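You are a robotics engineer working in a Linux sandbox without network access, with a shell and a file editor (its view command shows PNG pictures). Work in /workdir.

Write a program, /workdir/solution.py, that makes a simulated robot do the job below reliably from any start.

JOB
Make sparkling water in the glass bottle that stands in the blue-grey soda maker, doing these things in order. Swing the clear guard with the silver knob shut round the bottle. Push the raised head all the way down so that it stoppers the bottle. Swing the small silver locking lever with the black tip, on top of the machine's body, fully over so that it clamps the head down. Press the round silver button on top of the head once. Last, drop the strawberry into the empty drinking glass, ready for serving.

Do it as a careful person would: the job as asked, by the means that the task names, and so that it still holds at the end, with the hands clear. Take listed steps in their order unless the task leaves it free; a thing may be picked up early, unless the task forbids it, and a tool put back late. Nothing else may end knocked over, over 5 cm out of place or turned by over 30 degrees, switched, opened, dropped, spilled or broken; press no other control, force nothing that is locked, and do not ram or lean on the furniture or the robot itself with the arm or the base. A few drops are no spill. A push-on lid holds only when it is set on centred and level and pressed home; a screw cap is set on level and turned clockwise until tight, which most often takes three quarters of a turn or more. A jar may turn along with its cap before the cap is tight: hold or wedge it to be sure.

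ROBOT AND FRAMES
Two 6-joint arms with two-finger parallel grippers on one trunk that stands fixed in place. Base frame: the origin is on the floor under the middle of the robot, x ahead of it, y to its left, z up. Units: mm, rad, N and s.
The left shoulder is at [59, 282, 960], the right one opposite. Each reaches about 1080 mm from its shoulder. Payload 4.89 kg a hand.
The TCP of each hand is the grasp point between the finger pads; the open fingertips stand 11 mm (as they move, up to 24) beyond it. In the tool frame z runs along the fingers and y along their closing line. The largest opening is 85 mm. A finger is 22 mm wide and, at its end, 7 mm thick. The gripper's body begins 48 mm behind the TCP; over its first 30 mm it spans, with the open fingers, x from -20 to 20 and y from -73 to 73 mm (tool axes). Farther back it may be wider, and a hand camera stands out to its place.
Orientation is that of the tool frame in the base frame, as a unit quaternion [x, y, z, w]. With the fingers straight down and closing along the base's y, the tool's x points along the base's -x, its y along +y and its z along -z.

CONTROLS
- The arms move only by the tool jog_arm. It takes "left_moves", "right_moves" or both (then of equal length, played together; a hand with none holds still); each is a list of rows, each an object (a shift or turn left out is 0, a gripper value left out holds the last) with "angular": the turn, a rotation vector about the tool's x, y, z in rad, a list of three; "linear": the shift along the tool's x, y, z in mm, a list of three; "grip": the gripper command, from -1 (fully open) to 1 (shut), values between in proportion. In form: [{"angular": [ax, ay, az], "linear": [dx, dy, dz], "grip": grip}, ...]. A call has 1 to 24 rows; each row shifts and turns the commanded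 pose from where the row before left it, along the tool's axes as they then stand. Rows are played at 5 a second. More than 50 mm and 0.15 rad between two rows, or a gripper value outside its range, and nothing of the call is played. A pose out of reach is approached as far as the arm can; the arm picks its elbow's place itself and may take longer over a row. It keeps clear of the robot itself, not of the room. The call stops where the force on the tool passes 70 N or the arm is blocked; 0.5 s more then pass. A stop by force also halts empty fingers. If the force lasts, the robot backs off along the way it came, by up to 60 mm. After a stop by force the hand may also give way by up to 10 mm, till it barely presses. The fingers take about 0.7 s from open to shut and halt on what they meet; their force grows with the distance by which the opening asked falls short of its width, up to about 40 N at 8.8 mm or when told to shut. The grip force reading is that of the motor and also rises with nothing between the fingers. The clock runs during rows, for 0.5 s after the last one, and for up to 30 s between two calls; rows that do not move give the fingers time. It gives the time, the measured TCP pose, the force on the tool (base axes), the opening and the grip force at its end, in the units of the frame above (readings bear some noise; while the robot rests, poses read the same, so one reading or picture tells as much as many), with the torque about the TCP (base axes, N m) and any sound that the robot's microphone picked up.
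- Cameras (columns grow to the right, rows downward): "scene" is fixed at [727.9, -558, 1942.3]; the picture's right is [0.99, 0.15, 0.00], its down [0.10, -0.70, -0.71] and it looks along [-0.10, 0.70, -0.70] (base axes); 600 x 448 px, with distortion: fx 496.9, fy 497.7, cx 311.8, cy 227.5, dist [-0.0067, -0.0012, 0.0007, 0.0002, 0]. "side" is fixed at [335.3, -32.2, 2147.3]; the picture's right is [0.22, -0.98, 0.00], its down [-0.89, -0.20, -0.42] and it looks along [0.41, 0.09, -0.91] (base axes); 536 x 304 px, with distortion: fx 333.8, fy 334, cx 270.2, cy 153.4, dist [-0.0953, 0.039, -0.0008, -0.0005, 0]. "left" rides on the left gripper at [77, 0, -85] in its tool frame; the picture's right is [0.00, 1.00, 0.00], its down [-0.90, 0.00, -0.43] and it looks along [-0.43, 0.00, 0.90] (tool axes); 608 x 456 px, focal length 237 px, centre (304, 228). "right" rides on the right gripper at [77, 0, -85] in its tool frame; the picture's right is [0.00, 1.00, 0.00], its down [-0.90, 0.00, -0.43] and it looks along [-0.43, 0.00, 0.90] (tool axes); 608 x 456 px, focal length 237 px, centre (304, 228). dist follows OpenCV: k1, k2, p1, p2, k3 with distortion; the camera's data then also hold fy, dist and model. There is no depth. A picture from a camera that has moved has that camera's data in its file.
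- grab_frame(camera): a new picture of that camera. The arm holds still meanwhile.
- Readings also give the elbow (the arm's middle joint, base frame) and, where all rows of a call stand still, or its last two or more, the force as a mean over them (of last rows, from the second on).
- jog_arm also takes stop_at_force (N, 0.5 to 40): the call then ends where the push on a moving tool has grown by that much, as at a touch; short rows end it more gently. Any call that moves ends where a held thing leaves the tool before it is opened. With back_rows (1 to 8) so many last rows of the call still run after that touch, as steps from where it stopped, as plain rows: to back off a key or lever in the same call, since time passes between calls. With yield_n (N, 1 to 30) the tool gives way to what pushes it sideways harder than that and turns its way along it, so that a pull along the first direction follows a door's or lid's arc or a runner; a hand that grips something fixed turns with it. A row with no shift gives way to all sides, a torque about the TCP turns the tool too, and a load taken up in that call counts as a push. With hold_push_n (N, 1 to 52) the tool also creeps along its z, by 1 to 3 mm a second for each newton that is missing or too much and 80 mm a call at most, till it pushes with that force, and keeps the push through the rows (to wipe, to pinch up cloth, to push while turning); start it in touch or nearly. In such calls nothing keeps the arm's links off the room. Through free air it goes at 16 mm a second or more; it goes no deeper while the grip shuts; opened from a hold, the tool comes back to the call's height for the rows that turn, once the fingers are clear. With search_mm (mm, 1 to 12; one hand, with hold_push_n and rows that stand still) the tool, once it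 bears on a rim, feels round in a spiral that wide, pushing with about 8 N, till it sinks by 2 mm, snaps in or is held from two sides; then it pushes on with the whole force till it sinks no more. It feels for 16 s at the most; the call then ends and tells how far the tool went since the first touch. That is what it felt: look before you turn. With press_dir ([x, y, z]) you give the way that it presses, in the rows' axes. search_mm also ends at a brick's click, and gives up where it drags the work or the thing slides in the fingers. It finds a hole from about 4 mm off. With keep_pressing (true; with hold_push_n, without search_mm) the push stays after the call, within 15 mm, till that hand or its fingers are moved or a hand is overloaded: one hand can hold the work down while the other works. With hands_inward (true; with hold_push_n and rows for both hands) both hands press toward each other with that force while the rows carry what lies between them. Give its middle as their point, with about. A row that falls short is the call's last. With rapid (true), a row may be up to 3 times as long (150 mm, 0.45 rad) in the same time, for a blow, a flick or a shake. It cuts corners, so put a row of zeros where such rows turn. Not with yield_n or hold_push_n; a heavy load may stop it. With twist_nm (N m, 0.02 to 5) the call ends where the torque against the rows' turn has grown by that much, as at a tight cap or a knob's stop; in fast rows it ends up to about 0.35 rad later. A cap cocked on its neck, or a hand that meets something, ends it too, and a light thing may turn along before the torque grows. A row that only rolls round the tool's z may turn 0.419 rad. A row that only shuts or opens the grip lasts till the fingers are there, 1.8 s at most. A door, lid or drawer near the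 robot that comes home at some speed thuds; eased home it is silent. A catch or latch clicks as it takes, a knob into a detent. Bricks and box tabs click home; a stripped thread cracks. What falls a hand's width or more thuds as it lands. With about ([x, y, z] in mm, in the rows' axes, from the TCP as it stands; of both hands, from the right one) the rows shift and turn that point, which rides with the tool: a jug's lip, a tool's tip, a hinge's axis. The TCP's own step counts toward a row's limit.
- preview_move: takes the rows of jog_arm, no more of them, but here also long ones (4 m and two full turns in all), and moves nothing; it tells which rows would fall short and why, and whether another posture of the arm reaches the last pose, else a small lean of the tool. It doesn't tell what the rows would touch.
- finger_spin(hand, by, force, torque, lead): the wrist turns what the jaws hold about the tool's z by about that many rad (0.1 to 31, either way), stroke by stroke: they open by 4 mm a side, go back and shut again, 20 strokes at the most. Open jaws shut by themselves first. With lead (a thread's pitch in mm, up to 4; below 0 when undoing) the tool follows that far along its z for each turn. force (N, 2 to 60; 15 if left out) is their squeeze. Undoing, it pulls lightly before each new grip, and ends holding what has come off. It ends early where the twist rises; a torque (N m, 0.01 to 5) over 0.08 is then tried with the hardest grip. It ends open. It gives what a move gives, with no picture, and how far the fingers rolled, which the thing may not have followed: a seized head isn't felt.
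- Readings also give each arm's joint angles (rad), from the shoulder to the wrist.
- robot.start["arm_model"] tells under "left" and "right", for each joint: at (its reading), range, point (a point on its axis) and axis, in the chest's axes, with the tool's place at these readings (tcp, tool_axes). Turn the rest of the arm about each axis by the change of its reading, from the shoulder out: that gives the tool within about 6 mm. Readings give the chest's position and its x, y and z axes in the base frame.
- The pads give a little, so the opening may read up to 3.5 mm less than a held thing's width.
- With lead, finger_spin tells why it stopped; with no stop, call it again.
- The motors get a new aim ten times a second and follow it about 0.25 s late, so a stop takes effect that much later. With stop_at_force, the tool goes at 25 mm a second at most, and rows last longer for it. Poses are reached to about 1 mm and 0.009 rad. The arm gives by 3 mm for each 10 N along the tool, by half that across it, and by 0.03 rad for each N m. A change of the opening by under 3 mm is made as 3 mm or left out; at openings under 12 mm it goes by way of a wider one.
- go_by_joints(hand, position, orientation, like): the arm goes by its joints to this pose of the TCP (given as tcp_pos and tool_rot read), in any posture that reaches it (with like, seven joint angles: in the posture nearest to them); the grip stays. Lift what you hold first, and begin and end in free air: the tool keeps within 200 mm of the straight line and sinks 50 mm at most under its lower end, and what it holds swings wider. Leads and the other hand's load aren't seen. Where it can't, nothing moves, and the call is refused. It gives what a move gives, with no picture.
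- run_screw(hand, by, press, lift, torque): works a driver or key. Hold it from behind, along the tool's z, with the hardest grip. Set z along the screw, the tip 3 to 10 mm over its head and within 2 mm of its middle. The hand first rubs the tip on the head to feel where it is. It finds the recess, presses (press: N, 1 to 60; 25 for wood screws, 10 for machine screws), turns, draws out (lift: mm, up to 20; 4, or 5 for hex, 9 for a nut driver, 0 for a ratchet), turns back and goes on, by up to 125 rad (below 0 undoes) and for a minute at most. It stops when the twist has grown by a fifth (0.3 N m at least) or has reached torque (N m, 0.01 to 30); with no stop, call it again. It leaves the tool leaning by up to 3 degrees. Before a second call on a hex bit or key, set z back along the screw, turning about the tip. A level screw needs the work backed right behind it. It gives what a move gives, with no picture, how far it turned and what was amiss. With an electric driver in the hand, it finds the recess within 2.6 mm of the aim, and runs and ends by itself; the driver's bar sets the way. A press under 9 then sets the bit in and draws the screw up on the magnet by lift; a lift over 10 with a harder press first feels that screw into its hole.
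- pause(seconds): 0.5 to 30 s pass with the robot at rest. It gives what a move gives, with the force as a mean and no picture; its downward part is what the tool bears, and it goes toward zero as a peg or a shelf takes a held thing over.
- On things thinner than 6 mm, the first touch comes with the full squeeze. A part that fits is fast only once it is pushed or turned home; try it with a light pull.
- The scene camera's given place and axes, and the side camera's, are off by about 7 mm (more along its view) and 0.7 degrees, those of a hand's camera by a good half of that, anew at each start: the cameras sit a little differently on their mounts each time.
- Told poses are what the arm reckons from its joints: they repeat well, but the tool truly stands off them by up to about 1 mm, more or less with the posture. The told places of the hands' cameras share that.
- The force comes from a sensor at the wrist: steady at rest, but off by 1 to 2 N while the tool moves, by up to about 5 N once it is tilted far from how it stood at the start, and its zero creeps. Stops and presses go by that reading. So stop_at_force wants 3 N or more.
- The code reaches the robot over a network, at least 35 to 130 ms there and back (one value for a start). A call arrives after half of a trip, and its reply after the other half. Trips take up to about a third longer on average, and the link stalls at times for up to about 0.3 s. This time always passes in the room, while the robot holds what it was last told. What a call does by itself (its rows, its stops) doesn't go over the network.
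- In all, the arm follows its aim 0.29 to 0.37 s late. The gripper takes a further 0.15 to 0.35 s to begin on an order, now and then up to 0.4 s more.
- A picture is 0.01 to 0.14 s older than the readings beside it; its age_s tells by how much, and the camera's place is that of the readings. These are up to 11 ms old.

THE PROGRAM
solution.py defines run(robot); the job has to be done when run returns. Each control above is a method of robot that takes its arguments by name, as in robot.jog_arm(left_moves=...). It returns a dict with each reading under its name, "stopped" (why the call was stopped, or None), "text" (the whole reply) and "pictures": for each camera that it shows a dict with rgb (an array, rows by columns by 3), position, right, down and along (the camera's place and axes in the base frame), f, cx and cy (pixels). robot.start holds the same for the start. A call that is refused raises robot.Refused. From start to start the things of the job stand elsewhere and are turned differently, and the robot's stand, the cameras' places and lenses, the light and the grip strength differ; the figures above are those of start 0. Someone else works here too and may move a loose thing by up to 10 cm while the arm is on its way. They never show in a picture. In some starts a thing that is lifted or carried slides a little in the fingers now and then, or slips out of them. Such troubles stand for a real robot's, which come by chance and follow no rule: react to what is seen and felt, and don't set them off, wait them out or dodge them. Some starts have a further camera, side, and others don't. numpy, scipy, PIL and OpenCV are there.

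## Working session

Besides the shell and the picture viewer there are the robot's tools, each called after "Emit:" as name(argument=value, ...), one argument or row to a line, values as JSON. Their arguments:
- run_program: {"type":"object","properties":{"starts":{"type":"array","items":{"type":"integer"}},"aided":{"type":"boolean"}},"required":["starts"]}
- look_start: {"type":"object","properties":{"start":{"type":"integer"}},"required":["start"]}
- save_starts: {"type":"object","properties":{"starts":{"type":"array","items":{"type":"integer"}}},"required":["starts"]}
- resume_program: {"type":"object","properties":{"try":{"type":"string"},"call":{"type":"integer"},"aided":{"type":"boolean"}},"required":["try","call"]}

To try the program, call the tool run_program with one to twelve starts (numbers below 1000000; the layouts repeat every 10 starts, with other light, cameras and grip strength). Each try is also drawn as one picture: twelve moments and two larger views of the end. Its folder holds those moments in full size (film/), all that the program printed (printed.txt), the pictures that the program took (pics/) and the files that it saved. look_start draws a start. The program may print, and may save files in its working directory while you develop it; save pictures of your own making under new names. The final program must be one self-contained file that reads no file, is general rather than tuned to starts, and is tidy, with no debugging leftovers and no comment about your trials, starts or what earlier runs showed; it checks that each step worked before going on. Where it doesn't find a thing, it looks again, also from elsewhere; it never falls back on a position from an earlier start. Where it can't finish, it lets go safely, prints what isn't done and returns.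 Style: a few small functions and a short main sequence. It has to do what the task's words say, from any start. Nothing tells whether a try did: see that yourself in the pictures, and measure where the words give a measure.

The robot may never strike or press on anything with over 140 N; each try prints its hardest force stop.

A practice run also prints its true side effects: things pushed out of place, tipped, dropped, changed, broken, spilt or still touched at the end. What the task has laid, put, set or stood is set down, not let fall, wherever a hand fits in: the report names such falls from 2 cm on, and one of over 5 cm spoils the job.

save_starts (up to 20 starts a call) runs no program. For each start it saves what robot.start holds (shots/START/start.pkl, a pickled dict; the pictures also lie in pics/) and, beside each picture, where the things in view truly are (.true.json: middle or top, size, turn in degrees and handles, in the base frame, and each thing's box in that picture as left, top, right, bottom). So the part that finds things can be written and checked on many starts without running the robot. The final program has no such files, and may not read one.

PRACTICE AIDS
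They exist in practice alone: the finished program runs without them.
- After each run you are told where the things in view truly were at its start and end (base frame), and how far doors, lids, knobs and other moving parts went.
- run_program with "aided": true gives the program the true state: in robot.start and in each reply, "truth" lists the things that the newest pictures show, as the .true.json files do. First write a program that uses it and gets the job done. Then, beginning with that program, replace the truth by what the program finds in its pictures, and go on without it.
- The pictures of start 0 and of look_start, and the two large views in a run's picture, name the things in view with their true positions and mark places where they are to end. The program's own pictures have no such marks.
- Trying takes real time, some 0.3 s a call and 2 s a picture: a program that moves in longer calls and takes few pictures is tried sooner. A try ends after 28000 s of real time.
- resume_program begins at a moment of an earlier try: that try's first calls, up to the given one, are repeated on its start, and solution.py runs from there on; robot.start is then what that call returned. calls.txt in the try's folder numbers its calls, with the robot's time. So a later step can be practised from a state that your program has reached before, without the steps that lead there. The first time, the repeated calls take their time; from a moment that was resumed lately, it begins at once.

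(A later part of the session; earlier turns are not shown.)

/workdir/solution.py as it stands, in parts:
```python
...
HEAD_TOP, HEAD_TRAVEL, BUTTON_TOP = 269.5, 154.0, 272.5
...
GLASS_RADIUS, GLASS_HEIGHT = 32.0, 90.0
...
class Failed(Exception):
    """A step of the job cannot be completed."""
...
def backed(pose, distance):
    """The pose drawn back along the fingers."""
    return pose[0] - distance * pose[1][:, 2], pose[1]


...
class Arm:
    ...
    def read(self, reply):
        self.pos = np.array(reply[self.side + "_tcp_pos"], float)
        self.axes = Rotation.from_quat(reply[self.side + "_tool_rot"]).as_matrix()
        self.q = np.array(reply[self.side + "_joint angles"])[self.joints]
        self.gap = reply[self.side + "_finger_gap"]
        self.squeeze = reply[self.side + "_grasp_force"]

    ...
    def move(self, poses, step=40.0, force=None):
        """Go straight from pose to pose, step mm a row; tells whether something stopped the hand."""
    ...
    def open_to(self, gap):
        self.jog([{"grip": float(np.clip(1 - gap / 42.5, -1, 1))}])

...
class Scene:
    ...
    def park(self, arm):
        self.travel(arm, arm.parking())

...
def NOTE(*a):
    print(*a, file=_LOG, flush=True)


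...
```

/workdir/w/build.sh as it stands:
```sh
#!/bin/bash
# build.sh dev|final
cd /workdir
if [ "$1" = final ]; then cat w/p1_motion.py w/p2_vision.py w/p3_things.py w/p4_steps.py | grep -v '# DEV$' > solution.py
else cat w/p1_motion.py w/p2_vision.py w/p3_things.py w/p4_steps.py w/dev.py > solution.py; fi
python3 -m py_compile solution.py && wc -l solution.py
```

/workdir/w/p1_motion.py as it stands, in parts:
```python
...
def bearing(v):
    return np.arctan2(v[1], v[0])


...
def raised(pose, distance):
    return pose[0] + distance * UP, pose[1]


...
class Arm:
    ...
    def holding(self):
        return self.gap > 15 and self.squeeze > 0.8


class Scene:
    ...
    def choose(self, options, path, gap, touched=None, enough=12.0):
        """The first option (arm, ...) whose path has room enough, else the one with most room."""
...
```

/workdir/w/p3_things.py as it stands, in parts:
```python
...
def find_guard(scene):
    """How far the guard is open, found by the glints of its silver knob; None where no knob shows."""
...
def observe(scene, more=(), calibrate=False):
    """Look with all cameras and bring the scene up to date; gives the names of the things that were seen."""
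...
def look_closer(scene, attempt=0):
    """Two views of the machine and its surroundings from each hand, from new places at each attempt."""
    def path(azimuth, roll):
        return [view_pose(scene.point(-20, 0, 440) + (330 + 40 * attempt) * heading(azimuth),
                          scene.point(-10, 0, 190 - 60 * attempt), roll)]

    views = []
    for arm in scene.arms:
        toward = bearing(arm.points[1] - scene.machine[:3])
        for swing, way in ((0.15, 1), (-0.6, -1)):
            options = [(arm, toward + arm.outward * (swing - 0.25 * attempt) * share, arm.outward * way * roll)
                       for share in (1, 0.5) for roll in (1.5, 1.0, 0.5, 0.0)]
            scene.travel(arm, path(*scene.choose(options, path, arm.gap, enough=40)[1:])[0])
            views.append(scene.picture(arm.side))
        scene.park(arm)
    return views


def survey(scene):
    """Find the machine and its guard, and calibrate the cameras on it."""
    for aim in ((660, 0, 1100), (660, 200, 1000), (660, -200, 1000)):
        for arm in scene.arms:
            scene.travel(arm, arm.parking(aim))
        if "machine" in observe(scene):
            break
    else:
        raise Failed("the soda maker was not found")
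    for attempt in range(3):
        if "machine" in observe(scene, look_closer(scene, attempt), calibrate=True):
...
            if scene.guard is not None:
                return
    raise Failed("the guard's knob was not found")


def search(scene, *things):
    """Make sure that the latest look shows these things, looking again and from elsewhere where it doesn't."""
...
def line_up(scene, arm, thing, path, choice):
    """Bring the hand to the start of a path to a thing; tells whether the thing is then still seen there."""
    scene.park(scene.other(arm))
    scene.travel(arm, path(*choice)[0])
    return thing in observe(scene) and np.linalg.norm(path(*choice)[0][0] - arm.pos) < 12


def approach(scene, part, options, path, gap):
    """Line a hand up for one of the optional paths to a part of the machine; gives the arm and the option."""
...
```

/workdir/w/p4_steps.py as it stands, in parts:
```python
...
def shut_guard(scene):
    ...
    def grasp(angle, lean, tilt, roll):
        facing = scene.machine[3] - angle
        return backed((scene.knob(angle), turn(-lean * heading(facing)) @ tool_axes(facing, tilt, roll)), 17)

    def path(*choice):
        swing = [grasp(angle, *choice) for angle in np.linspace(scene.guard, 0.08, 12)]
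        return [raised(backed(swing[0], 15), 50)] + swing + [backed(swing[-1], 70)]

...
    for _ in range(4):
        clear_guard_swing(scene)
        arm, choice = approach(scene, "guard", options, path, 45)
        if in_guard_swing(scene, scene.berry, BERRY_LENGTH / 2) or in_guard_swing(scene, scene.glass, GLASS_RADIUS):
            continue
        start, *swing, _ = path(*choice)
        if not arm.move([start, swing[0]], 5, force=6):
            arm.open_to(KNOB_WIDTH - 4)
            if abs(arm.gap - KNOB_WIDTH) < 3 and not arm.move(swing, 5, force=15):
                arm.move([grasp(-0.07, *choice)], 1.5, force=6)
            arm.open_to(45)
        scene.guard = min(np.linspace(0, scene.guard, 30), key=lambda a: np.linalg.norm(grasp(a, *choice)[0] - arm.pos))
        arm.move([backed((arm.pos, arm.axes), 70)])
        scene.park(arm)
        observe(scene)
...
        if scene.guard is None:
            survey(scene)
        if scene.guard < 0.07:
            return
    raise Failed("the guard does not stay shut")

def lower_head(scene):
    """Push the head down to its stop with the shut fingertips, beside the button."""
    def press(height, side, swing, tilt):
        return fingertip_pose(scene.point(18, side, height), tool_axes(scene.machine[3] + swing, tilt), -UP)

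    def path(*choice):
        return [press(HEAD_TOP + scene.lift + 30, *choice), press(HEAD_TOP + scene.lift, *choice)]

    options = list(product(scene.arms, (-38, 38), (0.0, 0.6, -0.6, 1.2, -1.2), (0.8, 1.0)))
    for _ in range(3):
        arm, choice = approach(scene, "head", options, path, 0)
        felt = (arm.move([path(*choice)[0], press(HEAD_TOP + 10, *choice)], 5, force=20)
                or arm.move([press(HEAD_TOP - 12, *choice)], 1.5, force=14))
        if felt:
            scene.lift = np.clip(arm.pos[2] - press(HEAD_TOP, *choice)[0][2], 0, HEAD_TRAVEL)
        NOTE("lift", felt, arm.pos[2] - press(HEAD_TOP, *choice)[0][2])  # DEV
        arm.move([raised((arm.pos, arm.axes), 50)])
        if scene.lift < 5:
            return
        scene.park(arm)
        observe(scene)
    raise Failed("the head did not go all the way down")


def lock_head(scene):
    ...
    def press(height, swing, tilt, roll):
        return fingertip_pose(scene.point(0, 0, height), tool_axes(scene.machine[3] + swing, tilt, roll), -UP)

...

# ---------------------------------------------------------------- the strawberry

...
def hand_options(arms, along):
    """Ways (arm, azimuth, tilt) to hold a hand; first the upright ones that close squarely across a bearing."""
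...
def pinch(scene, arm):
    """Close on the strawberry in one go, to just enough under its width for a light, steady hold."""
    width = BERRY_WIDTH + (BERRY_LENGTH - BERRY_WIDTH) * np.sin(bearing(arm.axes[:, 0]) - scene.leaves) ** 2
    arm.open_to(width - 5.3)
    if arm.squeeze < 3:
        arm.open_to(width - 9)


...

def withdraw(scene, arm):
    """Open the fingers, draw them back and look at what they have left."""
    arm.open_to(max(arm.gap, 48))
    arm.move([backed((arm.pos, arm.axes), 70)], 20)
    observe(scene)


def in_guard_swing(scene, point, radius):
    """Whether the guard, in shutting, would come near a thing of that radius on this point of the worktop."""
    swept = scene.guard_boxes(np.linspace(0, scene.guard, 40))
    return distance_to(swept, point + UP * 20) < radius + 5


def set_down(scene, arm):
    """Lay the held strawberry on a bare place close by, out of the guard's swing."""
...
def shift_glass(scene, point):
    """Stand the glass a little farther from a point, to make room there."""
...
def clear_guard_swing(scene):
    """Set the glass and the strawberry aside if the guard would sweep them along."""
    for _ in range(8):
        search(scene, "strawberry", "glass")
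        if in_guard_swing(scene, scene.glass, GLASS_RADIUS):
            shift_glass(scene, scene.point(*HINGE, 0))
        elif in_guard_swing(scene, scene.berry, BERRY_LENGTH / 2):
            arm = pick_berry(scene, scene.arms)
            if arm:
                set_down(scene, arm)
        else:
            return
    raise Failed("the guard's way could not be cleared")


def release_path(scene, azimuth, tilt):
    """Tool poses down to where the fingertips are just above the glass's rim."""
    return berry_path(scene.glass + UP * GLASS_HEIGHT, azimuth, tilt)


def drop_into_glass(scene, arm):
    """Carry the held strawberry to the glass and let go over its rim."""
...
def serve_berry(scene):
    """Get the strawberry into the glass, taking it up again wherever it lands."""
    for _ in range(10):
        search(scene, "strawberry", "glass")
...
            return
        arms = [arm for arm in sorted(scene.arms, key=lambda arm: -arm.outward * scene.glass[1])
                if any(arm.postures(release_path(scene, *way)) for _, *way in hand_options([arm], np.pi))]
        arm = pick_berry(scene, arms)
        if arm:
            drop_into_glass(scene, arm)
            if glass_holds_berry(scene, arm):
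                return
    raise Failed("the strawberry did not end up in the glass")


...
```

```bash
cd /workdir && python3 - <<'EOF'
def rep(a,b):
    global s
    assert s.count(a)==1,(s.count(a),a)
    s=s.replace(a,b)
p='w/p4_steps.py';s=open(p).read()
a=s.index('    arm, choice = approach(scene, "head", options, path, 0)\n    arm.move(path');b=s.index('# ---------------------------------------------------------------- the strawberry')
s=s[:a]+'''    for _ in range(3):
        arm, choice = approach(scene, "head", options, path, 0)
        start, near = path(*choice)
        arm.move([start, near], 15)
        felt = arm.move([press(BUTTON_TOP - 10, *choice)], 1.2, force=6)
        clicked, reached = arm.clicked, arm.pos
        arm.move([start], 15)
        observe(scene)
        NOTE("button", felt, press(BUTTON_TOP, *choice)[0][2] - reached[2], clicked)  # DEV
        if clicked or (felt and np.linalg.norm(reached - press(BUTTON_TOP - 2, *choice)[0]) < 8):
            return
    raise Failed("the button did not click")


'''+s[b:]
rep('''            arm.open_to(45)
        scene.guard = min(np.linspace(0, scene.guard, 30), key=lambda a: np.linalg.norm(grasp(a, *choice)[0] - arm.pos))
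        arm.move([backed((arm.pos, arm.axes), 70)])
''','''        scene.guard = min(np.linspace(0, scene.guard, 30), key=lambda a: np.linalg.norm(grasp(a, *choice)[0] - arm.pos))
        withdraw(scene, arm)
''')
rep('approach(scene, "guard", options, path, 45)','approach(scene, "guard", options, path, 48)')
rep('''            return
        scene.park(arm)
        observe(scene)
    raise Failed("the head''','''            return
        observe(scene)
    raise Failed("the head''')
rep("width - 5.3","width - 5.7")
rep("width - 9)","width - 9.3)")
w=s[s.index('def withdraw('):s.index('def in_guard_swing')]
s=s.replace(w,'')
rep('''        search(scene, "strawberry", "glass")
        if np.linalg.norm(scene.berry - scene.glass) < GLASS_RADIUS:''','''        search(scene, "strawberry", "glass")
        if np.linalg.norm(scene.berry - scene.glass) < GLASS_RADIUS:''')
rep('''    """Get the strawberry into the glass, taking it up again wherever it lands."""
''','''    """Get the strawberry into the glass, taking it up again wherever it lands."""
    look_afresh(scene)
''')
rep('''        scene.park(arm)
        observe(scene)
        scene.guard = find_guard(scene)''','''        look_afresh(scene)
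        scene.guard = find_guard(scene)''')
open(p,'w').write(s)
p='w/p3_things.py';s=open(p).read()
s=s.rstrip('\n')+'\n\n\n'+w.rstrip('\n')+'\n'
rep('''def survey(scene):''','''def look_afresh(scene, attempt=0):
    """Look with both arms out of the way; from the second attempt on, from close by as well."""
    for arm in scene.arms:
        scene.park(arm)
    observe(scene, look_closer(scene, attempt - 1) if attempt else ())


def survey(scene):''')
rep('''        for arm in scene.arms:
            scene.park(arm)
        observe(scene, look_closer(scene, attempt - 1) if attempt else ())
    if not''','''        look_afresh(scene, attempt)
    if not''')
open(p,'w').write(s)
s=open('w/mc.py').read()
open('w/mc.py','w').write(s)
EOF
w/build.sh final; awk 'length>120' solution.py; python3 -m pyflakes solution.py 2>&1 | head; sed -n '/^# -* looking/,$p' solution.py
```

```text
929 solution.py
python3.13: No module named pyflakes
# ---------------------------------------------------------------- looking

def observe(scene, more=(), calibrate=False):
    """Look with all cameras and bring the scene up to date; gives the names of the things that were seen."""
    scene.views = views = [scene.picture(camera) for camera in scene.mounts] + list(more)
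    guesses = rough_poses(views, scene.lift) + ([] if scene.machine is None else [scene.machine])
    pose, share = max((fit_machine(views, guess, scene.lift) for guess in guesses), key=lambda fit: fit[1])
    if calibrate:
        pose, share = fit_machine(views, pose, scene.lift, calibrate)
    elif scene.machine is not None:
        pose[2] = scene.machine[2]
    scene.seen = set()
    if share > 0.2:
        scene.machine = pose
        scene.seen.add("machine")
    if scene.machine is not None:
        glass, (berry, leaves) = find_glass(scene, views), find_berry(scene, views)
        if glass is not None:
            scene.glass = glass
            scene.seen.add("glass")
        if berry is not None:
            scene.berry, scene.leaves = berry, leaves
            scene.seen.add("strawberry")
    return scene.seen


def look_closer(scene, attempt=0):
    """Two views of the machine and its surroundings from each hand, from new places at each attempt."""
    def path(azimuth, roll):
        return [view_pose(scene.point(-20, 0, 440) + (330 + 40 * attempt) * heading(azimuth),
                          scene.point(-10, 0, 190 - 60 * attempt), roll)]

    views = []
    for arm in scene.arms:
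        toward = bearing(arm.points[1] - scene.machine[:3])
        for swing, way in ((0.15, 1), (-0.6, -1)):
            options = [(arm, toward + arm.outward * (swing - 0.25 * attempt) * share, arm.outward * way * roll)
                       for share in (1, 0.5) for roll in (1.5, 1.0, 0.5, 0.0)]
            scene.travel(arm, path(*scene.choose(options, path, arm.gap, enough=40)[1:])[0])
            views.append(scene.picture(arm.side))
        scene.park(arm)
    return views


def look_afresh(scene, attempt=0):
    """Look with both arms out of the way; from the second attempt on, from close by as well."""
    for arm in scene.arms:
        scene.park(arm)
    observe(scene, look_closer(scene, attempt - 1) if attempt else ())


def survey(scene):
    """Find the machine and its guard, and calibrate the cameras on it."""
    for aim in ((660, 0, 1100), (660, 200, 1000), (660, -200, 1000)):
        for arm in scene.arms:
            scene.travel(arm, arm.parking(aim))
        if "machine" in observe(scene):
            break
    else:
        raise Failed("the soda maker was not found")
    for attempt in range(3):
        if "machine" in observe(scene, look_closer(scene, attempt), calibrate=True):
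            scene.guard = find_guard(scene)
            if scene.guard is not None:
                return
    raise Failed("the guard's knob was not found")


def search(scene, *things):
    """Make sure that the latest look shows these things, looking again and from elsewhere where it doesn't."""
    for attempt in range(4):
        if scene.seen.issuperset(things):
            return
        look_afresh(scene, attempt)
    if not scene.seen.issuperset(things):
        raise Failed("the " + " and the ".join(set(things) - scene.seen) + " could not be found")


def line_up(scene, arm, thing, path, choice):
    """Bring the hand to the start of a path to a thing; tells whether the thing is then still seen there."""
    scene.park(scene.other(arm))
    scene.travel(arm, path(*choice)[0])
    return thing in observe(scene) and np.linalg.norm(path(*choice)[0][0] - arm.pos) < 12


def approach(scene, part, options, path, gap):
    """Line a hand up for one of the optional paths to a part of the machine; gives the arm and the option."""
    for _ in range(4):
        search(scene, "machine")
        arm, *choice = scene.choose(options, path, gap, part)
        arm.open_to(gap)
        if line_up(scene, arm, "machine", path, choice):
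            return arm, choice
    raise Failed("the hand could not be lined up with the machine")


def withdraw(scene, arm):
    """Open the fingers, draw them back and look at what they have left."""
    arm.open_to(max(arm.gap, 48))
    arm.move([backed((arm.pos, arm.axes), 70)], 20)
    observe(scene)


# ---------------------------------------------------------------- the soda maker

def shut_guard(scene):
    """Take the guard by its knob and ease it shut."""
    def grasp(angle, lean, tilt, roll):
        facing = scene.machine[3] - angle
        return backed((scene.knob(angle), turn(-lean * heading(facing)) @ tool_axes(facing, tilt, roll)), 17)

    def path(*choice):
        swing = [grasp(angle, *choice) for angle in np.linspace(scene.guard, 0.08, 12)]
        return [raised(backed(swing[0], 15), 50)] + swing + [backed(swing[-1], 70)]

    options = list(product(scene.arms, (0.0, 0.4, 0.8, 1.2), (0.6, 0.4, 0.8, 1.0), (0.0, np.pi)))
    for _ in range(4):
        clear_guard_swing(scene)
        arm, choice = approach(scene, "guard", options, path, 48)
        if in_guard_swing(scene, scene.berry, BERRY_LENGTH / 2) or in_guard_swing(scene, scene.glass, GLASS_RADIUS):
            continue
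        start, *swing, _ = path(*choice)
        if not arm.move([start, swing[0]], 5, force=6):
            arm.open_to(KNOB_WIDTH - 4)
            if abs(arm.gap - KNOB_WIDTH) < 3 and not arm.move(swing, 5, force=15):
                arm.move([grasp(-0.07, *choice)], 1.5, force=6)
        scene.guard = min(np.linspace(0, scene.guard, 30), key=lambda a: np.linalg.norm(grasp(a, *choice)[0] - arm.pos))
        withdraw(scene, arm)
        look_afresh(scene)
        scene.guard = find_guard(scene)
        if scene.guard is None:
            survey(scene)
        if scene.guard < 0.07:
            return
    raise Failed("the guard does not stay shut")


def lower_head(scene):
    """Push the head down to its stop with the shut fingertips, beside the button."""
    def press(height, side, swing, tilt):
        return fingertip_pose(scene.point(18, side, height), tool_axes(scene.machine[3] + swing, tilt), -UP)

    def path(*choice):
        return [press(HEAD_TOP + scene.lift + 30, *choice), press(HEAD_TOP + scene.lift, *choice)]

    options = list(product(scene.arms, (-38, 38), (0.0, 0.6, -0.6, 1.2, -1.2), (0.8, 1.0)))
    for _ in range(3):
        arm, choice = approach(scene, "head", options, path, 0)
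        felt = (arm.move([path(*choice)[0], press(HEAD_TOP + 10, *choice)], 5, force=20)
                or arm.move([press(HEAD_TOP - 12, *choice)], 1.5, force=14))
        if felt:
            scene.lift = np.clip(arm.pos[2] - press(HEAD_TOP, *choice)[0][2], 0, HEAD_TRAVEL)
        arm.move([raised((arm.pos, arm.axes), 50)])
        if scene.lift < 5:
            return
        observe(scene)
    raise Failed("the head did not go all the way down")


def lock_head(scene):
    """Push the lever's black tip round its arc until it comes up against its stop."""
    def push(angle, swing, tilt, roll):
        yaw = scene.machine[3]
        point = (scene.point(*LEVER_PIVOT, PADDLE_HEIGHT) + PADDLE_RADIUS * heading(yaw + angle)
                 + 3 * heading(yaw + angle + np.pi / 2))
        return fingertip_pose(point, tool_axes(yaw + np.pi / 2 + swing, tilt, roll), heading(yaw - np.pi / 4))

    def path(*choice):
        arc = [push(angle, *choice) for angle in np.linspace(1.83, 0.12, 13)]
        return [raised(arc[0], 50)] + arc

    options = list(product(scene.arms[::-1], (0.0, -0.3, 0.3), (0.7, 0.9, 0.5), (np.pi / 2, -np.pi / 2)))
    for _ in range(3):
        arm, choice = approach(scene, "lever", options, path, 0)
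        felt = arm.move(path(*choice), 4, force=8) or arm.move([push(-0.2, *choice)], 1.2, force=5)
        outward = heading(scene.machine[3] + np.pi / 2)
        short = (arm.pos - push(0, *choice)[0]) @ outward
        clear = arm.pos + 8 * outward, arm.axes
        arm.move([clear, raised(clear, 50)], 15)
        if felt and abs(short) < 5:
            return
    raise Failed("the lever did not come up against its stop")


def press_button(scene):
    """Press the button, once, until it bottoms."""
    def press(height, swing, tilt, roll):
        return fingertip_pose(scene.point(0, 0, height), tool_axes(scene.machine[3] + swing, tilt, roll), -UP)

    def path(*choice):
        return [press(BUTTON_TOP + 55, *choice), press(BUTTON_TOP + 8, *choice)]

    options = list(product(scene.arms[::-1], (np.pi / 2, 0.8, 0.0, -0.8), (0.7, 0.9), (np.pi / 2, -np.pi / 2)))
    for _ in range(3):
        arm, choice = approach(scene, "head", options, path, 0)
        start, near = path(*choice)
        arm.move([start, near], 15)
        felt = arm.move([press(BUTTON_TOP - 10, *choice)], 1.2, force=6)
        clicked, reached = arm.clicked, arm.pos
        arm.move([start], 15)
        observe(scene)
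        if clicked or (felt and np.linalg.norm(reached - press(BUTTON_TOP - 2, *choice)[0]) < 8):
            return
    raise Failed("the button did not click")


# ---------------------------------------------------------------- the strawberry

def berry_path(point, azimuth, tilt):
    """Tool poses down to where the ends of the pads hold a strawberry that lies on point."""
    hold = backed((point + UP * BERRY_HEIGHT / 2, tool_axes(azimuth, tilt)), 13 + 9 * abs(tilt))
    return [backed(hold, 85), backed(hold, 35), hold]


def hand_options(arms, along):
    """Ways (arm, azimuth, tilt) to hold a hand; first the upright ones that close squarely across a bearing."""
    def cost(option):
        _, azimuth, tilt = option
        askew = azimuth - along
        return abs(np.sin(askew)) + abs(np.sin(2 * askew)) / 2 + abs(tilt) + 0.1 * np.cos(azimuth)

    tilts = 0.0, 0.25, -0.25, 0.45, -0.45, 0.7, -0.7
    return sorted(product(arms, along + np.radians(np.arange(0, 360, 15)), tilts), key=cost)


def pinch(scene, arm):
    """Close on the strawberry in one go, to just enough under its width for a light, steady hold."""
    width = BERRY_WIDTH + (BERRY_LENGTH - BERRY_WIDTH) * np.sin(bearing(arm.axes[:, 0]) - scene.leaves) ** 2
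    arm.open_to(width - 5.7)
    if arm.squeeze < 3:
        arm.open_to(width - 9.3)


def pick_berry(scene, arms):
    """Take the strawberry lightly with one of the arms and lift it; gives that arm, or None after a miss."""
    def path(*choice):
        return berry_path(scene.berry, *choice)

    for _ in range(3):
        leaves = scene.leaves
        try:
            arm, *choice = scene.choose(hand_options(arms, leaves), path, 54, enough=7)
        except Failed:
            if np.linalg.norm(scene.glass - scene.berry) > 120:
                raise
            return shift_glass(scene, scene.berry)
        arm.open_to(54)
        if not line_up(scene, arm, "strawberry", path, choice):
            return None
        if abs(np.sin(scene.leaves - leaves)) < 0.3:
            break
    start, near, hold = path(*choice)
    arm.move([start, near], 20)
    if not arm.move([hold], 4, force=5):
        pinch(scene, arm)
    if arm.holding() and not arm.move([near], 6) and not arm.move([start], 15) and arm.holding():
        return arm
    withdraw(scene, arm)
    return None


def in_guard_swing(scene, point, radius):
    """Whether the guard, in shutting, would come near a thing of that radius on this point of the worktop."""
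    swept = scene.guard_boxes(np.linspace(0, scene.guard, 40))
    return distance_to(swept, point + UP * 20) < radius + 5


def set_down(scene, arm):
    """Lay the held strawberry on a bare place close by, out of the guard's swing."""
    def path(k):
        hold = backed((spots[k] + UP * BERRY_HEIGHT / 2, arm.axes), 12)
        return [backed(hold, 85), backed(hold, 15), hold]

    below = np.r_[(arm.pos + 98 * arm.axes[:, 2])[:2], scene.machine[2]]
    spots = [below + length * heading(angle) for length in (40, 60, 80, 110, 150) for angle in np.arange(0, 6.2, 0.3)]
    spots = [spot for spot in spots if not in_guard_swing(scene, spot, 45) and is_bare(scene, spot)]
    start, near, hold = path(scene.choose([(arm, k) for k in range(len(spots))], path, 48, enough=25)[1])
    scene.travel(arm, start)
    if arm.holding() and not arm.move([near], 15):
        arm.move([hold], 2, force=3)
    withdraw(scene, arm)


def shift_glass(scene, point):
    """Stand the glass a little farther from a point, to make room there."""
    def merit(shift):
        spot = scene.glass + shift
        gaps = distance_to(scene.obstacles("glass"), spot + UP * 40), np.linalg.norm(spot - scene.berry) - 20
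        return min(*gaps, GLASS_RADIUS + 8), np.linalg.norm(spot - point)

    def path(azimuth, tilt):
        rim, axes = scene.glass + UP * GLASS_HEIGHT, tool_axes(azimuth, tilt)
        hold, there = (rim, axes), (rim + shift, axes)
        return [backed(hold, 70), hold, raised(hold, 8), raised(there, 8), raised(there, -3), backed(there, 70)]

    shift = max((45 * heading(angle) for angle in np.arange(0, 6.2, 0.2)), key=merit)
    arm, *choice = scene.choose(hand_options(scene.arms, np.pi), path, 85, "glass")
    arm.open_to(85)
    if line_up(scene, arm, "glass", path, choice):
        start, hold, *carry, down, _ = path(*choice)
        if not arm.move([start, hold], 5, force=5):
            arm.open_to(2 * GLASS_RADIUS - 4)
            arm.move(carry, 4, force=10)
            arm.move([raised((arm.pos, arm.axes), down[0][2] - arm.pos[2])], 1.5, force=4)
            arm.open_to(85)
        withdraw(scene, arm)


def clear_guard_swing(scene):
    """Set the glass and the strawberry aside if the guard would sweep them along."""
    for _ in range(8):
        search(scene, "strawberry", "glass")
        if in_guard_swing(scene, scene.glass, GLASS_RADIUS):
            shift_glass(scene, scene.point(*HINGE, 0))
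        elif in_guard_swing(scene, scene.berry, BERRY_LENGTH / 2):
            arm = pick_berry(scene, scene.arms)
            if arm:
                set_down(scene, arm)
        else:
            return
    raise Failed("the guard's way could not be cleared")


def release_path(scene, azimuth, tilt):
    """Tool poses down to where the fingertips are just above the glass's rim."""
    return berry_path(scene.glass + UP * GLASS_HEIGHT, azimuth, tilt)


def drop_into_glass(scene, arm):
    """Carry the held strawberry to the glass and let go over its rim."""
    def path(*choice):
        return release_path(scene, *choice)

    for _ in range(4):
        held = bearing(arm.axes[:, 0])
        options = sorted(hand_options([arm], held), key=lambda o: 4 * abs(o[2]) - np.cos(o[1] - held))
        choice = scene.choose(options, path, 48, "glass")[1:]
        lined_up = line_up(scene, arm, "glass", path, choice)
        if not arm.holding():
            return withdraw(scene, arm)
        if lined_up:
            start, near, release = path(*choice)
            if not arm.move([start, near], 15) and not arm.move([release], 4, force=4):
                observe(scene)
                if np.linalg.norm(path(*choice)[2][0] - arm.pos) < 8:
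                    return withdraw(scene, arm)
            arm.move([start], 15)
    return set_down(scene, arm)


def glass_holds_berry(scene, arm):
    """Whether red lies on the glass's bottom, seen from straight above, where its wall hides nothing."""
    def path(height, roll):
        return [view_pose(scene.glass + UP * height, scene.glass, roll)]

    rolls = sorted(np.arange(0, 6.2, 0.3), key=lambda roll: -path(300, roll)[0][1][:, 0] @ arm.axes[:, 0])
    options = product([arm], (300, 380, 460), rolls)
    scene.travel(arm, path(*scene.choose(options, path, arm.gap, enough=25)[1:])[0])
    observe(scene)
    view = scene.picture(arm.side)
    return sample(berry_colours(view)[0], view.pixels(scene.glass + UP * 24 + disc(24, 2)), 0.0).mean() > 0.15


def serve_berry(scene):
    """Get the strawberry into the glass, taking it up again wherever it lands."""
    look_afresh(scene)
    for _ in range(10):
        search(scene, "strawberry", "glass")
        if np.linalg.norm(scene.berry - scene.glass) < GLASS_RADIUS:
            return
        arms = [arm for arm in sorted(scene.arms, key=lambda arm: -arm.outward * scene.glass[1])
                if any(arm.postures(release_path(scene, *way)) for _, *way in hand_options([arm], np.pi))]
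        arm = pick_berry(scene, arms)
        if arm:
            drop_into_glass(scene, arm)
            if glass_holds_berry(scene, arm):
                return
    raise Failed("the strawberry did not end up in the glass")


# ---------------------------------------------------------------- the job

def let_go(scene):
    """Leave both hands empty and clear of the work."""
    for arm in scene.arms:
        if arm.holding():
            set_down(scene, arm)
        scene.park(arm)


def run(robot):
    scene = Scene(robot)
    steps = [(survey, "find the soda maker"), (shut_guard, "shut the guard"), (lower_head, "push the head down"),
             (lock_head, "swing the locking lever over"), (press_button, "press the button"),
             (serve_berry, "drop the strawberry into the glass")]
    try:
        while steps:
            steps[0][0](scene)
            steps.pop(0)
    except (Failed, robot.Refused) as trouble:
        print(f"Stopped: {trouble}. Not done: " + ", ".join(name for _, name in steps) + ".")
    try:
        let_go(scene)
    except (Failed, robot.Refused) as trouble:
        print(f"Not done: clear the hands ({trouble}).")
```

```bash
cd /workdir && python3 - <<'EOF'
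def rep(a,b):
    global s
    assert s.count(a)==1,(s.count(a),a)
    s=s.replace(a,b)
p='w/p4_steps.py';s=open(p).read()
rep('''            return shift_glass(scene, scene.berry)
''','''            shift_glass(scene, scene.berry)  # it leaves the fingers no room
            return None
''')
a=s.index('def drop_into_glass');b=s.index('def glass_holds_berry')
s=s[:a]+'''def drop_into_glass(scene, arm):
    """Carry the held strawberry to the glass and let go over its rim; where that fails, lay it down again."""
    def path(*choice):
        return release_path(scene, *choice)

    def reach_rim():
        held = bearing(arm.axes[:, 0])
        options = sorted(hand_options([arm], held), key=lambda o: 4 * abs(o[2]) - np.cos(o[1] - held))
        choice = scene.choose(options, path, 48, "glass")[1:]
        if not line_up(scene, arm, "glass", path, choice) or not arm.holding():
            return False
        start, near, release = path(*choice)
        if not arm.move([start, near], 15) and not arm.move([release], 4, force=4):
            observe(scene)
            if np.linalg.norm(path(*choice)[2][0] - arm.pos) < 8:
                return True
        arm.move([start], 15)
        return False

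    for _ in range(4):
        if reach_rim() or not arm.holding():
            withdraw(scene, arm)
            return
    set_down(scene, arm)


'''+s[b:]
rep('''        start, hold, *carry, down, _ = path(*choice)
''','''        start, hold, *carry, _ = path(*choice)
''')
rep("raised(there, 8), raised(there, -3), backed(there, 70)]","raised(there, 8), backed(there, 70)]")
rep("arm.move([raised((arm.pos, arm.axes), down[0][2] - arm.pos[2])], 1.5, force=4)","arm.move([raised((arm.pos, arm.axes), -11)], 1.5, force=4)")
open(p,'w').write(s)
EOF
w/build.sh dev; python3 w/mc.py 300 460; python3 w/mc.py 1000 1100 wide
```

```text
959 solution.py
Counter()
0 of 160 failed; max cpu 6.5 max far 0 rooms<6 1 carry [174. 174. 205.]
Counter()
0 of 100 failed; max cpu 5.7 max far 1 rooms<6 1 carry [174. 174. 267.]
```

Emit:
run_program(
  starts=[7310,8421,9532,10643,21754,32865,43976,54087,65198,76209],
)

```text
start 7310: the program ran to its end; ended at 196 s after 119 calls; force stops 0; side effects: none; picture: runs/024_start7310/film.png
truly, at the start (base frame, mm): soda maker guard middle [713.0, 155.0, 1073.0], turned to 90.0 degrees (shut 0.0, open 120.0); soda maker head middle [781.0, 11.0, 1349.0], slid to 153.7 (shut 0.0, open 155.0); soda maker head lock middle [786.0, -88.0, 1231.0], turned to 90.0 degrees (shut 0.0, open 90.0); soda maker button middle [771.0, 21.0, 1377.0], slid to -0.0 (shut 0.0, open 2.0); strawberry middle [559.0, 24.0, 967.0], turned 152.0 degrees; juice glass middle [696.0, -120.0, 997.0], turned 71.0 degrees; cork middle [735.0, -255.0, 972.0], turned 135.0 degrees; carafe middle [778.0, 14.0, 1056.0], turned -135.0 degrees; soda maker middle [803.0, -11.0, 1186.0], turned -135.0 degrees; paper towel roll middle [469.0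, 218.0, 789.0], turned 142.0 degrees
truly, at the end (base frame, mm): soda maker guard middle [729.0, 35.0, 1073.0], turned to 0.0 degrees (shut 0.0, open 120.0); soda maker head middle [782.0, 12.0, 1196.0], slid to 0.7 (shut 0.0, open 155.0); soda maker head lock middle [786.0, -52.0, 1231.0], turned to 0.0 degrees (shut 0.0, open 90.0); soda maker button middle [772.0, 22.0, 1224.0], slid to -0.0 (shut 0.0, open 2.0); strawberry middle [696.0, -127.0, 978.0], turned 145.0 degrees; juice glass middle [696.0, -119.0, 997.0], turned 71.0 degrees
truly, parts that move: soda maker guard turns from 0 (shut) to 120 (open) degrees: 90 at the start, -0 to 90.5 on the way, 0 at the end; soda maker head slides from 0 (shut) to 155 (open) mm: 153.7 at the start, -0 to 153.7 on the way, 0.7 at the end; soda maker head lock turns from 0 (shut) to 90 (open) degrees: 90 at the start, -0 to 90 on the way, 0 at the end; soda maker button slides from 0 (shut) to 2 (open) mm: -0 at the start, -0 to 2.2 on the way, -0 at the end

start 8421: the program ran to its end; ended at 185 s after 118 calls; force stops 0; side effects: none; picture: runs/024_start8421/film.png
truly, at the start (base frame, mm): soda maker guard middle [677.0, 190.0, 1073.0], turned to 90.0 degrees (shut 0.0, open 120.0); soda maker head middle [745.0, 47.0, 1349.0], slid to 153.7 (shut 0.0, open 155.0); soda maker head lock middle [750.0, -53.0, 1231.0], turned to 90.0 degrees (shut 0.0, open 90.0); soda maker button middle [735.0, 57.0, 1377.0], slid to -0.0 (shut 0.0, open 2.0); strawberry middle [499.0, 74.0, 967.0], turned 79.0 degrees; juice glass middle [585.0, -45.0, 997.0], turned -169.0 degrees; cork middle [700.0, -219.0, 972.0], turned 135.0 degrees; carafe middle [742.0, 49.0, 1056.0], turned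 -135.0 degrees; soda maker middle [767.0, 25.0, 1186.0], turned -135.0 degrees; paper towel roll middle [433.0, 253.0, 789.0], turned 142.0 degrees
truly, at the end (base frame, mm): soda maker guard middle [692.0, 69.0, 1073.0], turned to 0.0 degrees (shut 0.0, open 120.0); soda maker head middle [745.0, 47.0, 1196.0], slid to 0.7 (shut 0.0, open 155.0); soda maker head lock middle [750.0, -17.0, 1231.0], turned to 0.0 degrees (shut 0.0, open 90.0); soda maker button middle [735.0, 57.0, 1224.0], slid to -0.0 (shut 0.0, open 2.0); strawberry middle [588.0, -45.0, 976.0], turned 81.0 degrees; juice glass middle [585.0, -45.0, 997.0], turned -169.0 degrees
truly, parts that move: soda maker guard turns from 0 (shut) to 120 (open) degrees: 90 at the start, -0 to 90 on the way, 0 at the end; soda maker head slides from 0 (shut) to 155 (open) mm: 153.7 at the start, -0 to 153.7 on the way, 0.7 at the end; soda maker head lock turns from 0 (shut) to 90 (open) degrees: 90 at the start, -0 to 90 on the way, 0 at the end; soda maker button slides from 0 (shut) to 2 (open) mm: -0 at the start, -0 to 2.4 on the way, -0 at the end

start 9532: the program ran to its end; ended at 205 s after 126 calls; force stops 0; side effects: none; picture: runs/024_start9532/film.png
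truly, at the start (base frame, mm): soda maker guard middle [642.0, 155.0, 1073.0], turned to 90.0 degrees (shut 0.0, open 120.0); soda maker head middle [710.0, 11.0, 1349.0], slid to 153.7 (shut 0.0, open 155.0); soda maker head lock middle [715.0, -88.0, 1231.0], turned to 90.0 degrees (shut 0.0, open 90.0); soda maker button middle [700.0, 21.0, 1377.0], slid to -0.0 (shut 0.0, open 2.0); strawberry middle [436.0, -3.0, 967.0], turned -173.0 degrees; juice glass middle [611.0, -92.0, 997.0], turned 65.0 degrees; cork middle [665.0, -255.0, 972.0], turned 135.0 degrees; carafe middle [707.0, 14.0, 1056.0], turned -135.0 degrees; soda maker middle [732.0, -11.0, 1186.0], turned -135.0 degrees
truly, at the end (base frame, mm): soda maker guard middle [657.0, 34.0, 1073.0], turned to 0.0 degrees (shut 0.0, open 120.0); soda maker head middle [710.0, 11.0, 1196.0], slid to 0.7 (shut 0.0, open 155.0); soda maker head lock middle [715.0, -53.0, 1231.0], turned to 0.0 degrees (shut 0.0, open 90.0); soda maker button middle [700.0, 21.0, 1224.0], slid to -0.0 (shut 0.0, open 2.0); strawberry middle [614.0, -98.0, 976.0], turned 155.0 degrees; juice glass middle [611.0, -92.0, 997.0], turned 65.0 degrees
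truly, parts that move: soda maker guard turns from 0 (shut) to 120 (open) degrees: 90 at the start, -0 to 90 on the way, 0 at the end; soda maker head slides from 0 (shut) to 155 (open) mm: 153.7 at the start, -0 to 153.7 on the way, 0.7 at the end; soda maker head lock turns from 0 (shut) to 90 (open) degrees: 90 at the start, -0 to 90 on the way, 0 at the end; soda maker button slides from 0 (shut) to 2 (open) mm: -0 at the start, -0 to 2.1 on the way, -0 at the end

start 10643: the program ran to its end; ended at 227 s after 141 calls; force stops 0; side effects: none; picture: runs/024_start10643/film.png
truly, at the start (base frame, mm): soda maker guard middle [642.0, 155.0, 1073.0], turned to 90.0 degrees (shut 0.0, open 120.0); soda maker head middle [710.0, 11.0, 1349.0], slid to 153.7 (shut 0.0, open 155.0); soda maker head lock middle [715.0, -88.0, 1231.0], turned to 90.0 degrees (shut 0.0, open 90.0); soda maker button middle [700.0, 21.0, 1377.0], slid to -0.0 (shut 0.0, open 2.0); strawberry middle [598.0, -21.0, 967.0], turned -74.0 degrees; juice glass middle [464.0, -23.0, 997.0], turned -60.0 degrees; cork middle [665.0, -255.0, 972.0], turned 135.0 degrees; carafe middle [707.0, 14.0, 1056.0], turned -135.0 degrees; soda maker middle [732.0, -11.0, 1186.0], turned -135.0 degrees
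truly, at the end (base frame, mm): soda maker guard middle [657.0, 34.0, 1073.0], turned to 0.0 degrees (shut 0.0, open 120.0); soda maker head middle [710.0, 11.0, 1196.0], slid to 0.7 (shut 0.0, open 155.0); soda maker head lock middle [715.0, -53.0, 1231.0], turned to 0.0 degrees (shut 0.0, open 90.0); soda maker button middle [700.0, 22.0, 1224.0], slid to -0.0 (shut 0.0, open 2.0); strawberry middle [473.0, -18.0, 976.0], turned -88.0 degrees; juice glass middle [464.0, -23.0, 997.0], turned -60.0 degrees
truly, parts that move: soda maker guard turns from 0 (shut) to 120 (open) degrees: 90 at the start, -0 to 90 on the way, 0 at the end; soda maker head slides from 0 (shut) to 155 (open) mm: 153.7 at the start, -0 to 153.7 on the way, 0.7 at the end; soda maker head lock turns from 0 (shut) to 90 (open) degrees: 90 at the start, -0 to 90 on the way, 0 at the end; soda maker button slides from 0 (shut) to 2 (open) mm: -0 at the start, -0 to 2.4 on the way, -0 at the end

start 21754: the program ran to its end; ended at 206 s after 120 calls; force stops 0; side effects: none; picture: runs/024_start21754/film.png
truly, at the start (base frame, mm): soda maker guard middle [748.0, 190.0, 1073.0], turned to 90.0 degrees (shut 0.0, open 120.0); soda maker head middle [816.0, 47.0, 1349.0], slid to 153.7 (shut 0.0, open 155.0); soda maker head lock middle [821.0, -53.0, 1231.0], turned to 90.0 degrees (shut 0.0, open 90.0); soda maker button middle [806.0, 57.0, 1377.0], slid to -0.0 (shut 0.0, open 2.0); strawberry middle [601.0, 71.0, 967.0], turned 106.0 degrees; juice glass middle [797.0, -114.0, 997.0], turned 87.0 degrees; cork middle [771.0, -219.0, 972.0], turned 135.0 degrees; carafe middle [813.0, 49.0, 1056.0], turned -135.0 degrees; paper towel roll middle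 [504.0, 253.0, 789.0], turned 142.0 degrees
truly, at the end (base frame, mm): soda maker guard middle [763.0, 69.0, 1073.0], turned to 0.0 degrees (shut 0.0, open 120.0); soda maker head middle [816.0, 47.0, 1196.0], slid to 0.7 (shut 0.0, open 155.0); soda maker head lock middle [821.0, -17.0, 1231.0], turned to 0.0 degrees (shut 0.0, open 90.0); soda maker button middle [806.0, 57.0, 1224.0], slid to -0.0 (shut 0.0, open 2.0); strawberry middle [798.0, -115.0, 976.0], turned 154.0 degrees; juice glass middle [797.0, -114.0, 997.0], turned 87.0 degrees
truly, parts that move: soda maker guard turns from 0 (shut) to 120 (open) degrees: 90 at the start, 0 to 90 on the way, 0 at the end; soda maker head slides from 0 (shut) to 155 (open) mm: 153.7 at the start, -0 to 153.7 on the way, 0.7 at the end; soda maker head lock turns from 0 (shut) to 90 (open) degrees: 90 at the start, -0 to 90 on the way, 0 at the end; soda maker button slides from 0 (shut) to 2 (open) mm: -0 at the start, -0 to 2.3 on the way, -0 at the end

start 32865: the program ran to its end; ended at 232 s after 139 calls; force stops 0; side effects: none; picture: runs/024_start32865/film.png
truly, at the start (base frame, mm): soda maker guard middle [677.0, 120.0, 1073.0], turned to 90.0 degrees (shut 0.0, open 120.0); soda maker head middle [745.0, -24.0, 1349.0], slid to 153.7 (shut 0.0, open 155.0); soda maker head lock middle [750.0, -124.0, 1231.0], turned to 90.0 degrees (shut 0.0, open 90.0); soda maker button middle [735.0, -14.0, 1377.0], slid to -0.0 (shut 0.0, open 2.0); strawberry middle [608.0, 58.0, 967.0], turned 154.0 degrees; juice glass middle [684.0, -145.0, 997.0], turned -175.0 degrees; cork middle [700.0, -290.0, 972.0], turned 135.0 degrees; soda maker middle [767.0, -46.0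, 1186.0], turned -135.0 degrees; carafe middle [742.0, -21.0, 1056.0], turned -135.0 degrees
truly, at the end (base frame, mm): soda maker guard middle [694.0, -1.0, 1073.0], turned to 0.0 degrees (shut 0.0, open 120.0); soda maker head middle [747.0, -24.0, 1196.0], slid to 0.7 (shut 0.0, open 155.0); soda maker head lock middle [751.0, -88.0, 1231.0], turned to 0.0 degrees (shut 0.0, open 90.0); soda maker button middle [737.0, -14.0, 1224.0], slid to -0.0 (shut 0.0, open 2.0); strawberry middle [687.0, -148.0, 981.0], turned 142.0 degrees; juice glass middle [684.0, -145.0, 997.0], turned -175.0 degrees
truly, parts that move: soda maker guard turns from 0 (shut) to 120 (open) degrees: 90 at the start, 0 to 90.2 on the way, 0 at the end; soda maker head slides from 0 (shut) to 155 (open) mm: 153.7 at the start, -0 to 153.7 on the way, 0.7 at the end; soda maker head lock turns from 0 (shut) to 90 (open) degrees: 90 at the start, -0 to 90 on the way, 0 at the end; soda maker button slides from 0 (shut) to 2 (open) mm: -0 at the start, -0 to 2.3 on the way, -0 at the end

start 43976: the program ran to its end; ended at 249 s after 147 calls; force stops 0; side effects: none; picture: runs/024_start43976/film.png
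truly, at the start (base frame, mm): soda maker guard middle [607.0, 190.0, 1073.0], turned to 90.0 degrees (shut 0.0, open 120.0); soda maker head middle [675.0, 47.0, 1349.0], slid to 153.7 (shut 0.0, open 155.0); soda maker head lock middle [679.0, -53.0, 1231.0], turned to 90.0 degrees (shut 0.0, open 90.0); soda maker button middle [665.0, 57.0, 1377.0], slid to -0.0 (shut 0.0, open 2.0); strawberry middle [521.0, 169.0, 967.0], turned -166.0 degrees; juice glass middle [695.0, -145.0, 997.0], turned -27.0 degrees; cork middle [629.0, -219.0, 972.0], turned 135.0 degrees; carafe middle [672.0, 49.0, 1056.0], turned -135.0 degrees; soda maker middle [697.0, 25.0, 1186.0], turned -135.0 degrees
truly, at the end (base frame, mm): soda maker guard middle [624.0, 70.0, 1073.0], turned to 0.0 degrees (shut 0.0, open 120.0); soda maker head middle [677.0, 47.0, 1196.0], slid to 0.7 (shut 0.0, open 155.0); soda maker head lock middle [681.0, -18.0, 1231.0], turned to 0.0 degrees (shut 0.0, open 90.0); soda maker button middle [667.0, 57.0, 1224.0], slid to -0.0 (shut 0.0, open 2.0); strawberry middle [700.0, -148.0, 976.0], turned -176.0 degrees; juice glass middle [695.0, -145.0, 997.0], turned -27.0 degrees
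truly, parts that move: soda maker guard turns from 0 (shut) to 120 (open) degrees: 90 at the start, 0 to 90 on the way, 0 at the end; soda maker head slides from 0 (shut) to 155 (open) mm: 153.7 at the start, -0 to 153.7 on the way, 0.7 at the end; soda maker head lock turns from 0 (shut) to 90 (open) degrees: 90 at the start, -0 to 90 on the way, 0 at the end; soda maker button slides from 0 (shut) to 2 (open) mm: -0 at the start, -0 to 2.3 on the way, -0 at the end

start 54087: the program ran to its end; ended at 185 s after 117 calls; force stops 0; side effects: none; picture: runs/024_start54087/film.png
truly, at the start (base frame, mm): soda maker guard middle [677.0, 120.0, 1073.0], turned to 90.0 degrees (shut 0.0, open 120.0); soda maker head middle [745.0, -24.0, 1349.0], slid to 153.7 (shut 0.0, open 155.0); soda maker head lock middle [750.0, -124.0, 1231.0], turned to 90.0 degrees (shut 0.0, open 90.0); soda maker button middle [735.0, -14.0, 1377.0], slid to -0.0 (shut 0.0, open 2.0); strawberry middle [556.0, -153.0, 967.0], turned -118.0 degrees; juice glass middle [502.0, -57.0, 997.0], turned -126.0 degrees; cork middle [700.0, -290.0, 972.0], turned 135.0 degrees; soda maker middle [767.0, -46.0, 1186.0], turned -135.0 degrees; carafe middle [742.0, -21.0, 1056.0], turned -135.0 degrees
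truly, at the end (base frame, mm): soda maker guard middle [693.0, -2.0, 1073.0], turned to 0.0 degrees (shut 0.0, open 120.0); soda maker head middle [746.0, -24.0, 1196.0], slid to 0.7 (shut 0.0, open 155.0); soda maker head lock middle [751.0, -89.0, 1231.0], turned to 0.0 degrees (shut 0.0, open 90.0); soda maker button middle [736.0, -14.0, 1224.0], slid to -0.0 (shut 0.0, open 2.0); strawberry middle [498.0, -56.0, 976.0], turned -113.0 degrees; juice glass middle [502.0, -57.0, 997.0], turned -126.0 degrees
truly, parts that move: soda maker guard turns from 0 (shut) to 120 (open) degrees: 90 at the start, 0 to 90.3 on the way, 0 at the end; soda maker head slides from 0 (shut) to 155 (open) mm: 153.7 at the start, -0 to 153.7 on the way, 0.7 at the end; soda maker head lock turns from 0 (shut) to 90 (open) degrees: 90 at the start, -0 to 90 on the way, 0 at the end; soda maker button slides from 0 (shut) to 2 (open) mm: -0 at the start, -0 to 2.3 on the way, -0 at the end

start 65198: the program ran to its end; ended at 205 s after 119 calls; force stops 0; side effects: none; picture: runs/024_start65198/film.png
truly, at the start (base frame, mm): soda maker guard middle [677.0, 120.0, 1073.0], turned to 90.0 degrees (shut 0.0, open 120.0); soda maker head middle [745.0, -24.0, 1349.0], slid to 153.7 (shut 0.0, open 155.0); soda maker head lock middle [750.0, -124.0, 1231.0], turned to 90.0 degrees (shut 0.0, open 90.0); soda maker button middle [735.0, -14.0, 1377.0], slid to -0.0 (shut 0.0, open 2.0); strawberry middle [441.0, 37.0, 967.0], turned 123.0 degrees; juice glass middle [748.0, -218.0, 997.0], turned 60.0 degrees; cork middle [700.0, -290.0, 972.0], turned 135.0 degrees; soda maker middle [767.0, -46.0, 1186.0], turned -135.0 degrees; carafe middle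 [742.0, -21.0, 1056.0], turned -135.0 degrees
truly, at the end (base frame, mm): soda maker guard middle [692.0, -1.0, 1073.0], turned to 0.0 degrees (shut 0.0, open 120.0); soda maker head middle [746.0, -23.0, 1196.0], slid to 0.7 (shut 0.0, open 155.0); soda maker head lock middle [750.0, -88.0, 1231.0], turned to 0.0 degrees (shut 0.0, open 90.0); soda maker button middle [736.0, -13.0, 1224.0], slid to -0.0 (shut 0.0, open 2.0); strawberry middle [748.0, -214.0, 976.0], turned 163.0 degrees; juice glass middle [748.0, -218.0, 997.0], turned 60.0 degrees
truly, parts that move: soda maker guard turns from 0 (shut) to 120 (open) degrees: 90 at the start, 0 to 90 on the way, 0 at the end; soda maker head slides from 0 (shut) to 155 (open) mm: 153.7 at the start, -0 to 153.7 on the way, 0.7 at the end; soda maker head lock turns from 0 (shut) to 90 (open) degrees: 90 at the start, -0 to 90 on the way, 0 at the end; soda maker button slides from 0 (shut) to 2 (open) mm: -0 at the start, -0 to 2.3 on the way, -0 at the end; island drawer slides from 0 (shut) to 312 (open) mm: 0 at the start, 0 to 0 on the way, 0 at the end

start 76209: the program ran to its end; ended at 195 s after 119 calls; force stops 0; side effects: none; picture: runs/024_start76209/film.png
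truly, at the start (base frame, mm): soda maker guard middle [677.0, 120.0, 1073.0], turned to 90.0 degrees (shut 0.0, open 120.0); soda maker head middle [745.0, -24.0, 1349.0], slid to 153.7 (shut 0.0, open 155.0); soda maker head lock middle [750.0, -124.0, 1231.0], turned to 90.0 degrees (shut 0.0, open 90.0); soda maker button middle [735.0, -14.0, 1377.0], slid to -0.0 (shut 0.0, open 2.0); strawberry middle [570.0, 28.0, 967.0], turned -80.0 degrees; juice glass middle [614.0, -179.0, 997.0], turned -146.0 degrees; cork middle [700.0, -290.0, 972.0], turned 135.0 degrees; soda maker middle [767.0, -46.0, 1186.0], turned -135.0 degrees; carafe middle [742.0, -21.0, 1056.0], turned -135.0 degrees
truly, at the end (base frame, mm): soda maker guard middle [693.0, 0.0, 1073.0], turned to 0.0 degrees (shut 0.0, open 120.0); soda maker head middle [746.0, -23.0, 1196.0], slid to 0.7 (shut 0.0, open 155.0); soda maker head lock middle [750.0, -88.0, 1231.0], turned to 0.0 degrees (shut 0.0, open 90.0); soda maker button middle [736.0, -13.0, 1224.0], slid to -0.0 (shut 0.0, open 2.0); strawberry middle [606.0, -178.0, 976.0], turned -73.0 degrees; juice glass middle [615.0, -179.0, 997.0], turned -146.0 degrees
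truly, parts that move: soda maker guard turns from 0 (shut) to 120 (open) degrees: 90 at the start, -0 to 90 on the way, 0 at the end; soda maker head slides from 0 (shut) to 155 (open) mm: 153.7 at the start, -0 to 153.7 on the way, 0.7 at the end; soda maker head lock turns from 0 (shut) to 90 (open) degrees: 90 at the start, -0 to 90 on the way, 0 at the end; soda maker button slides from 0 (shut) to 2 (open) mm: -0 at the start, -0 to 2.3 on the way, -0 at the end
```

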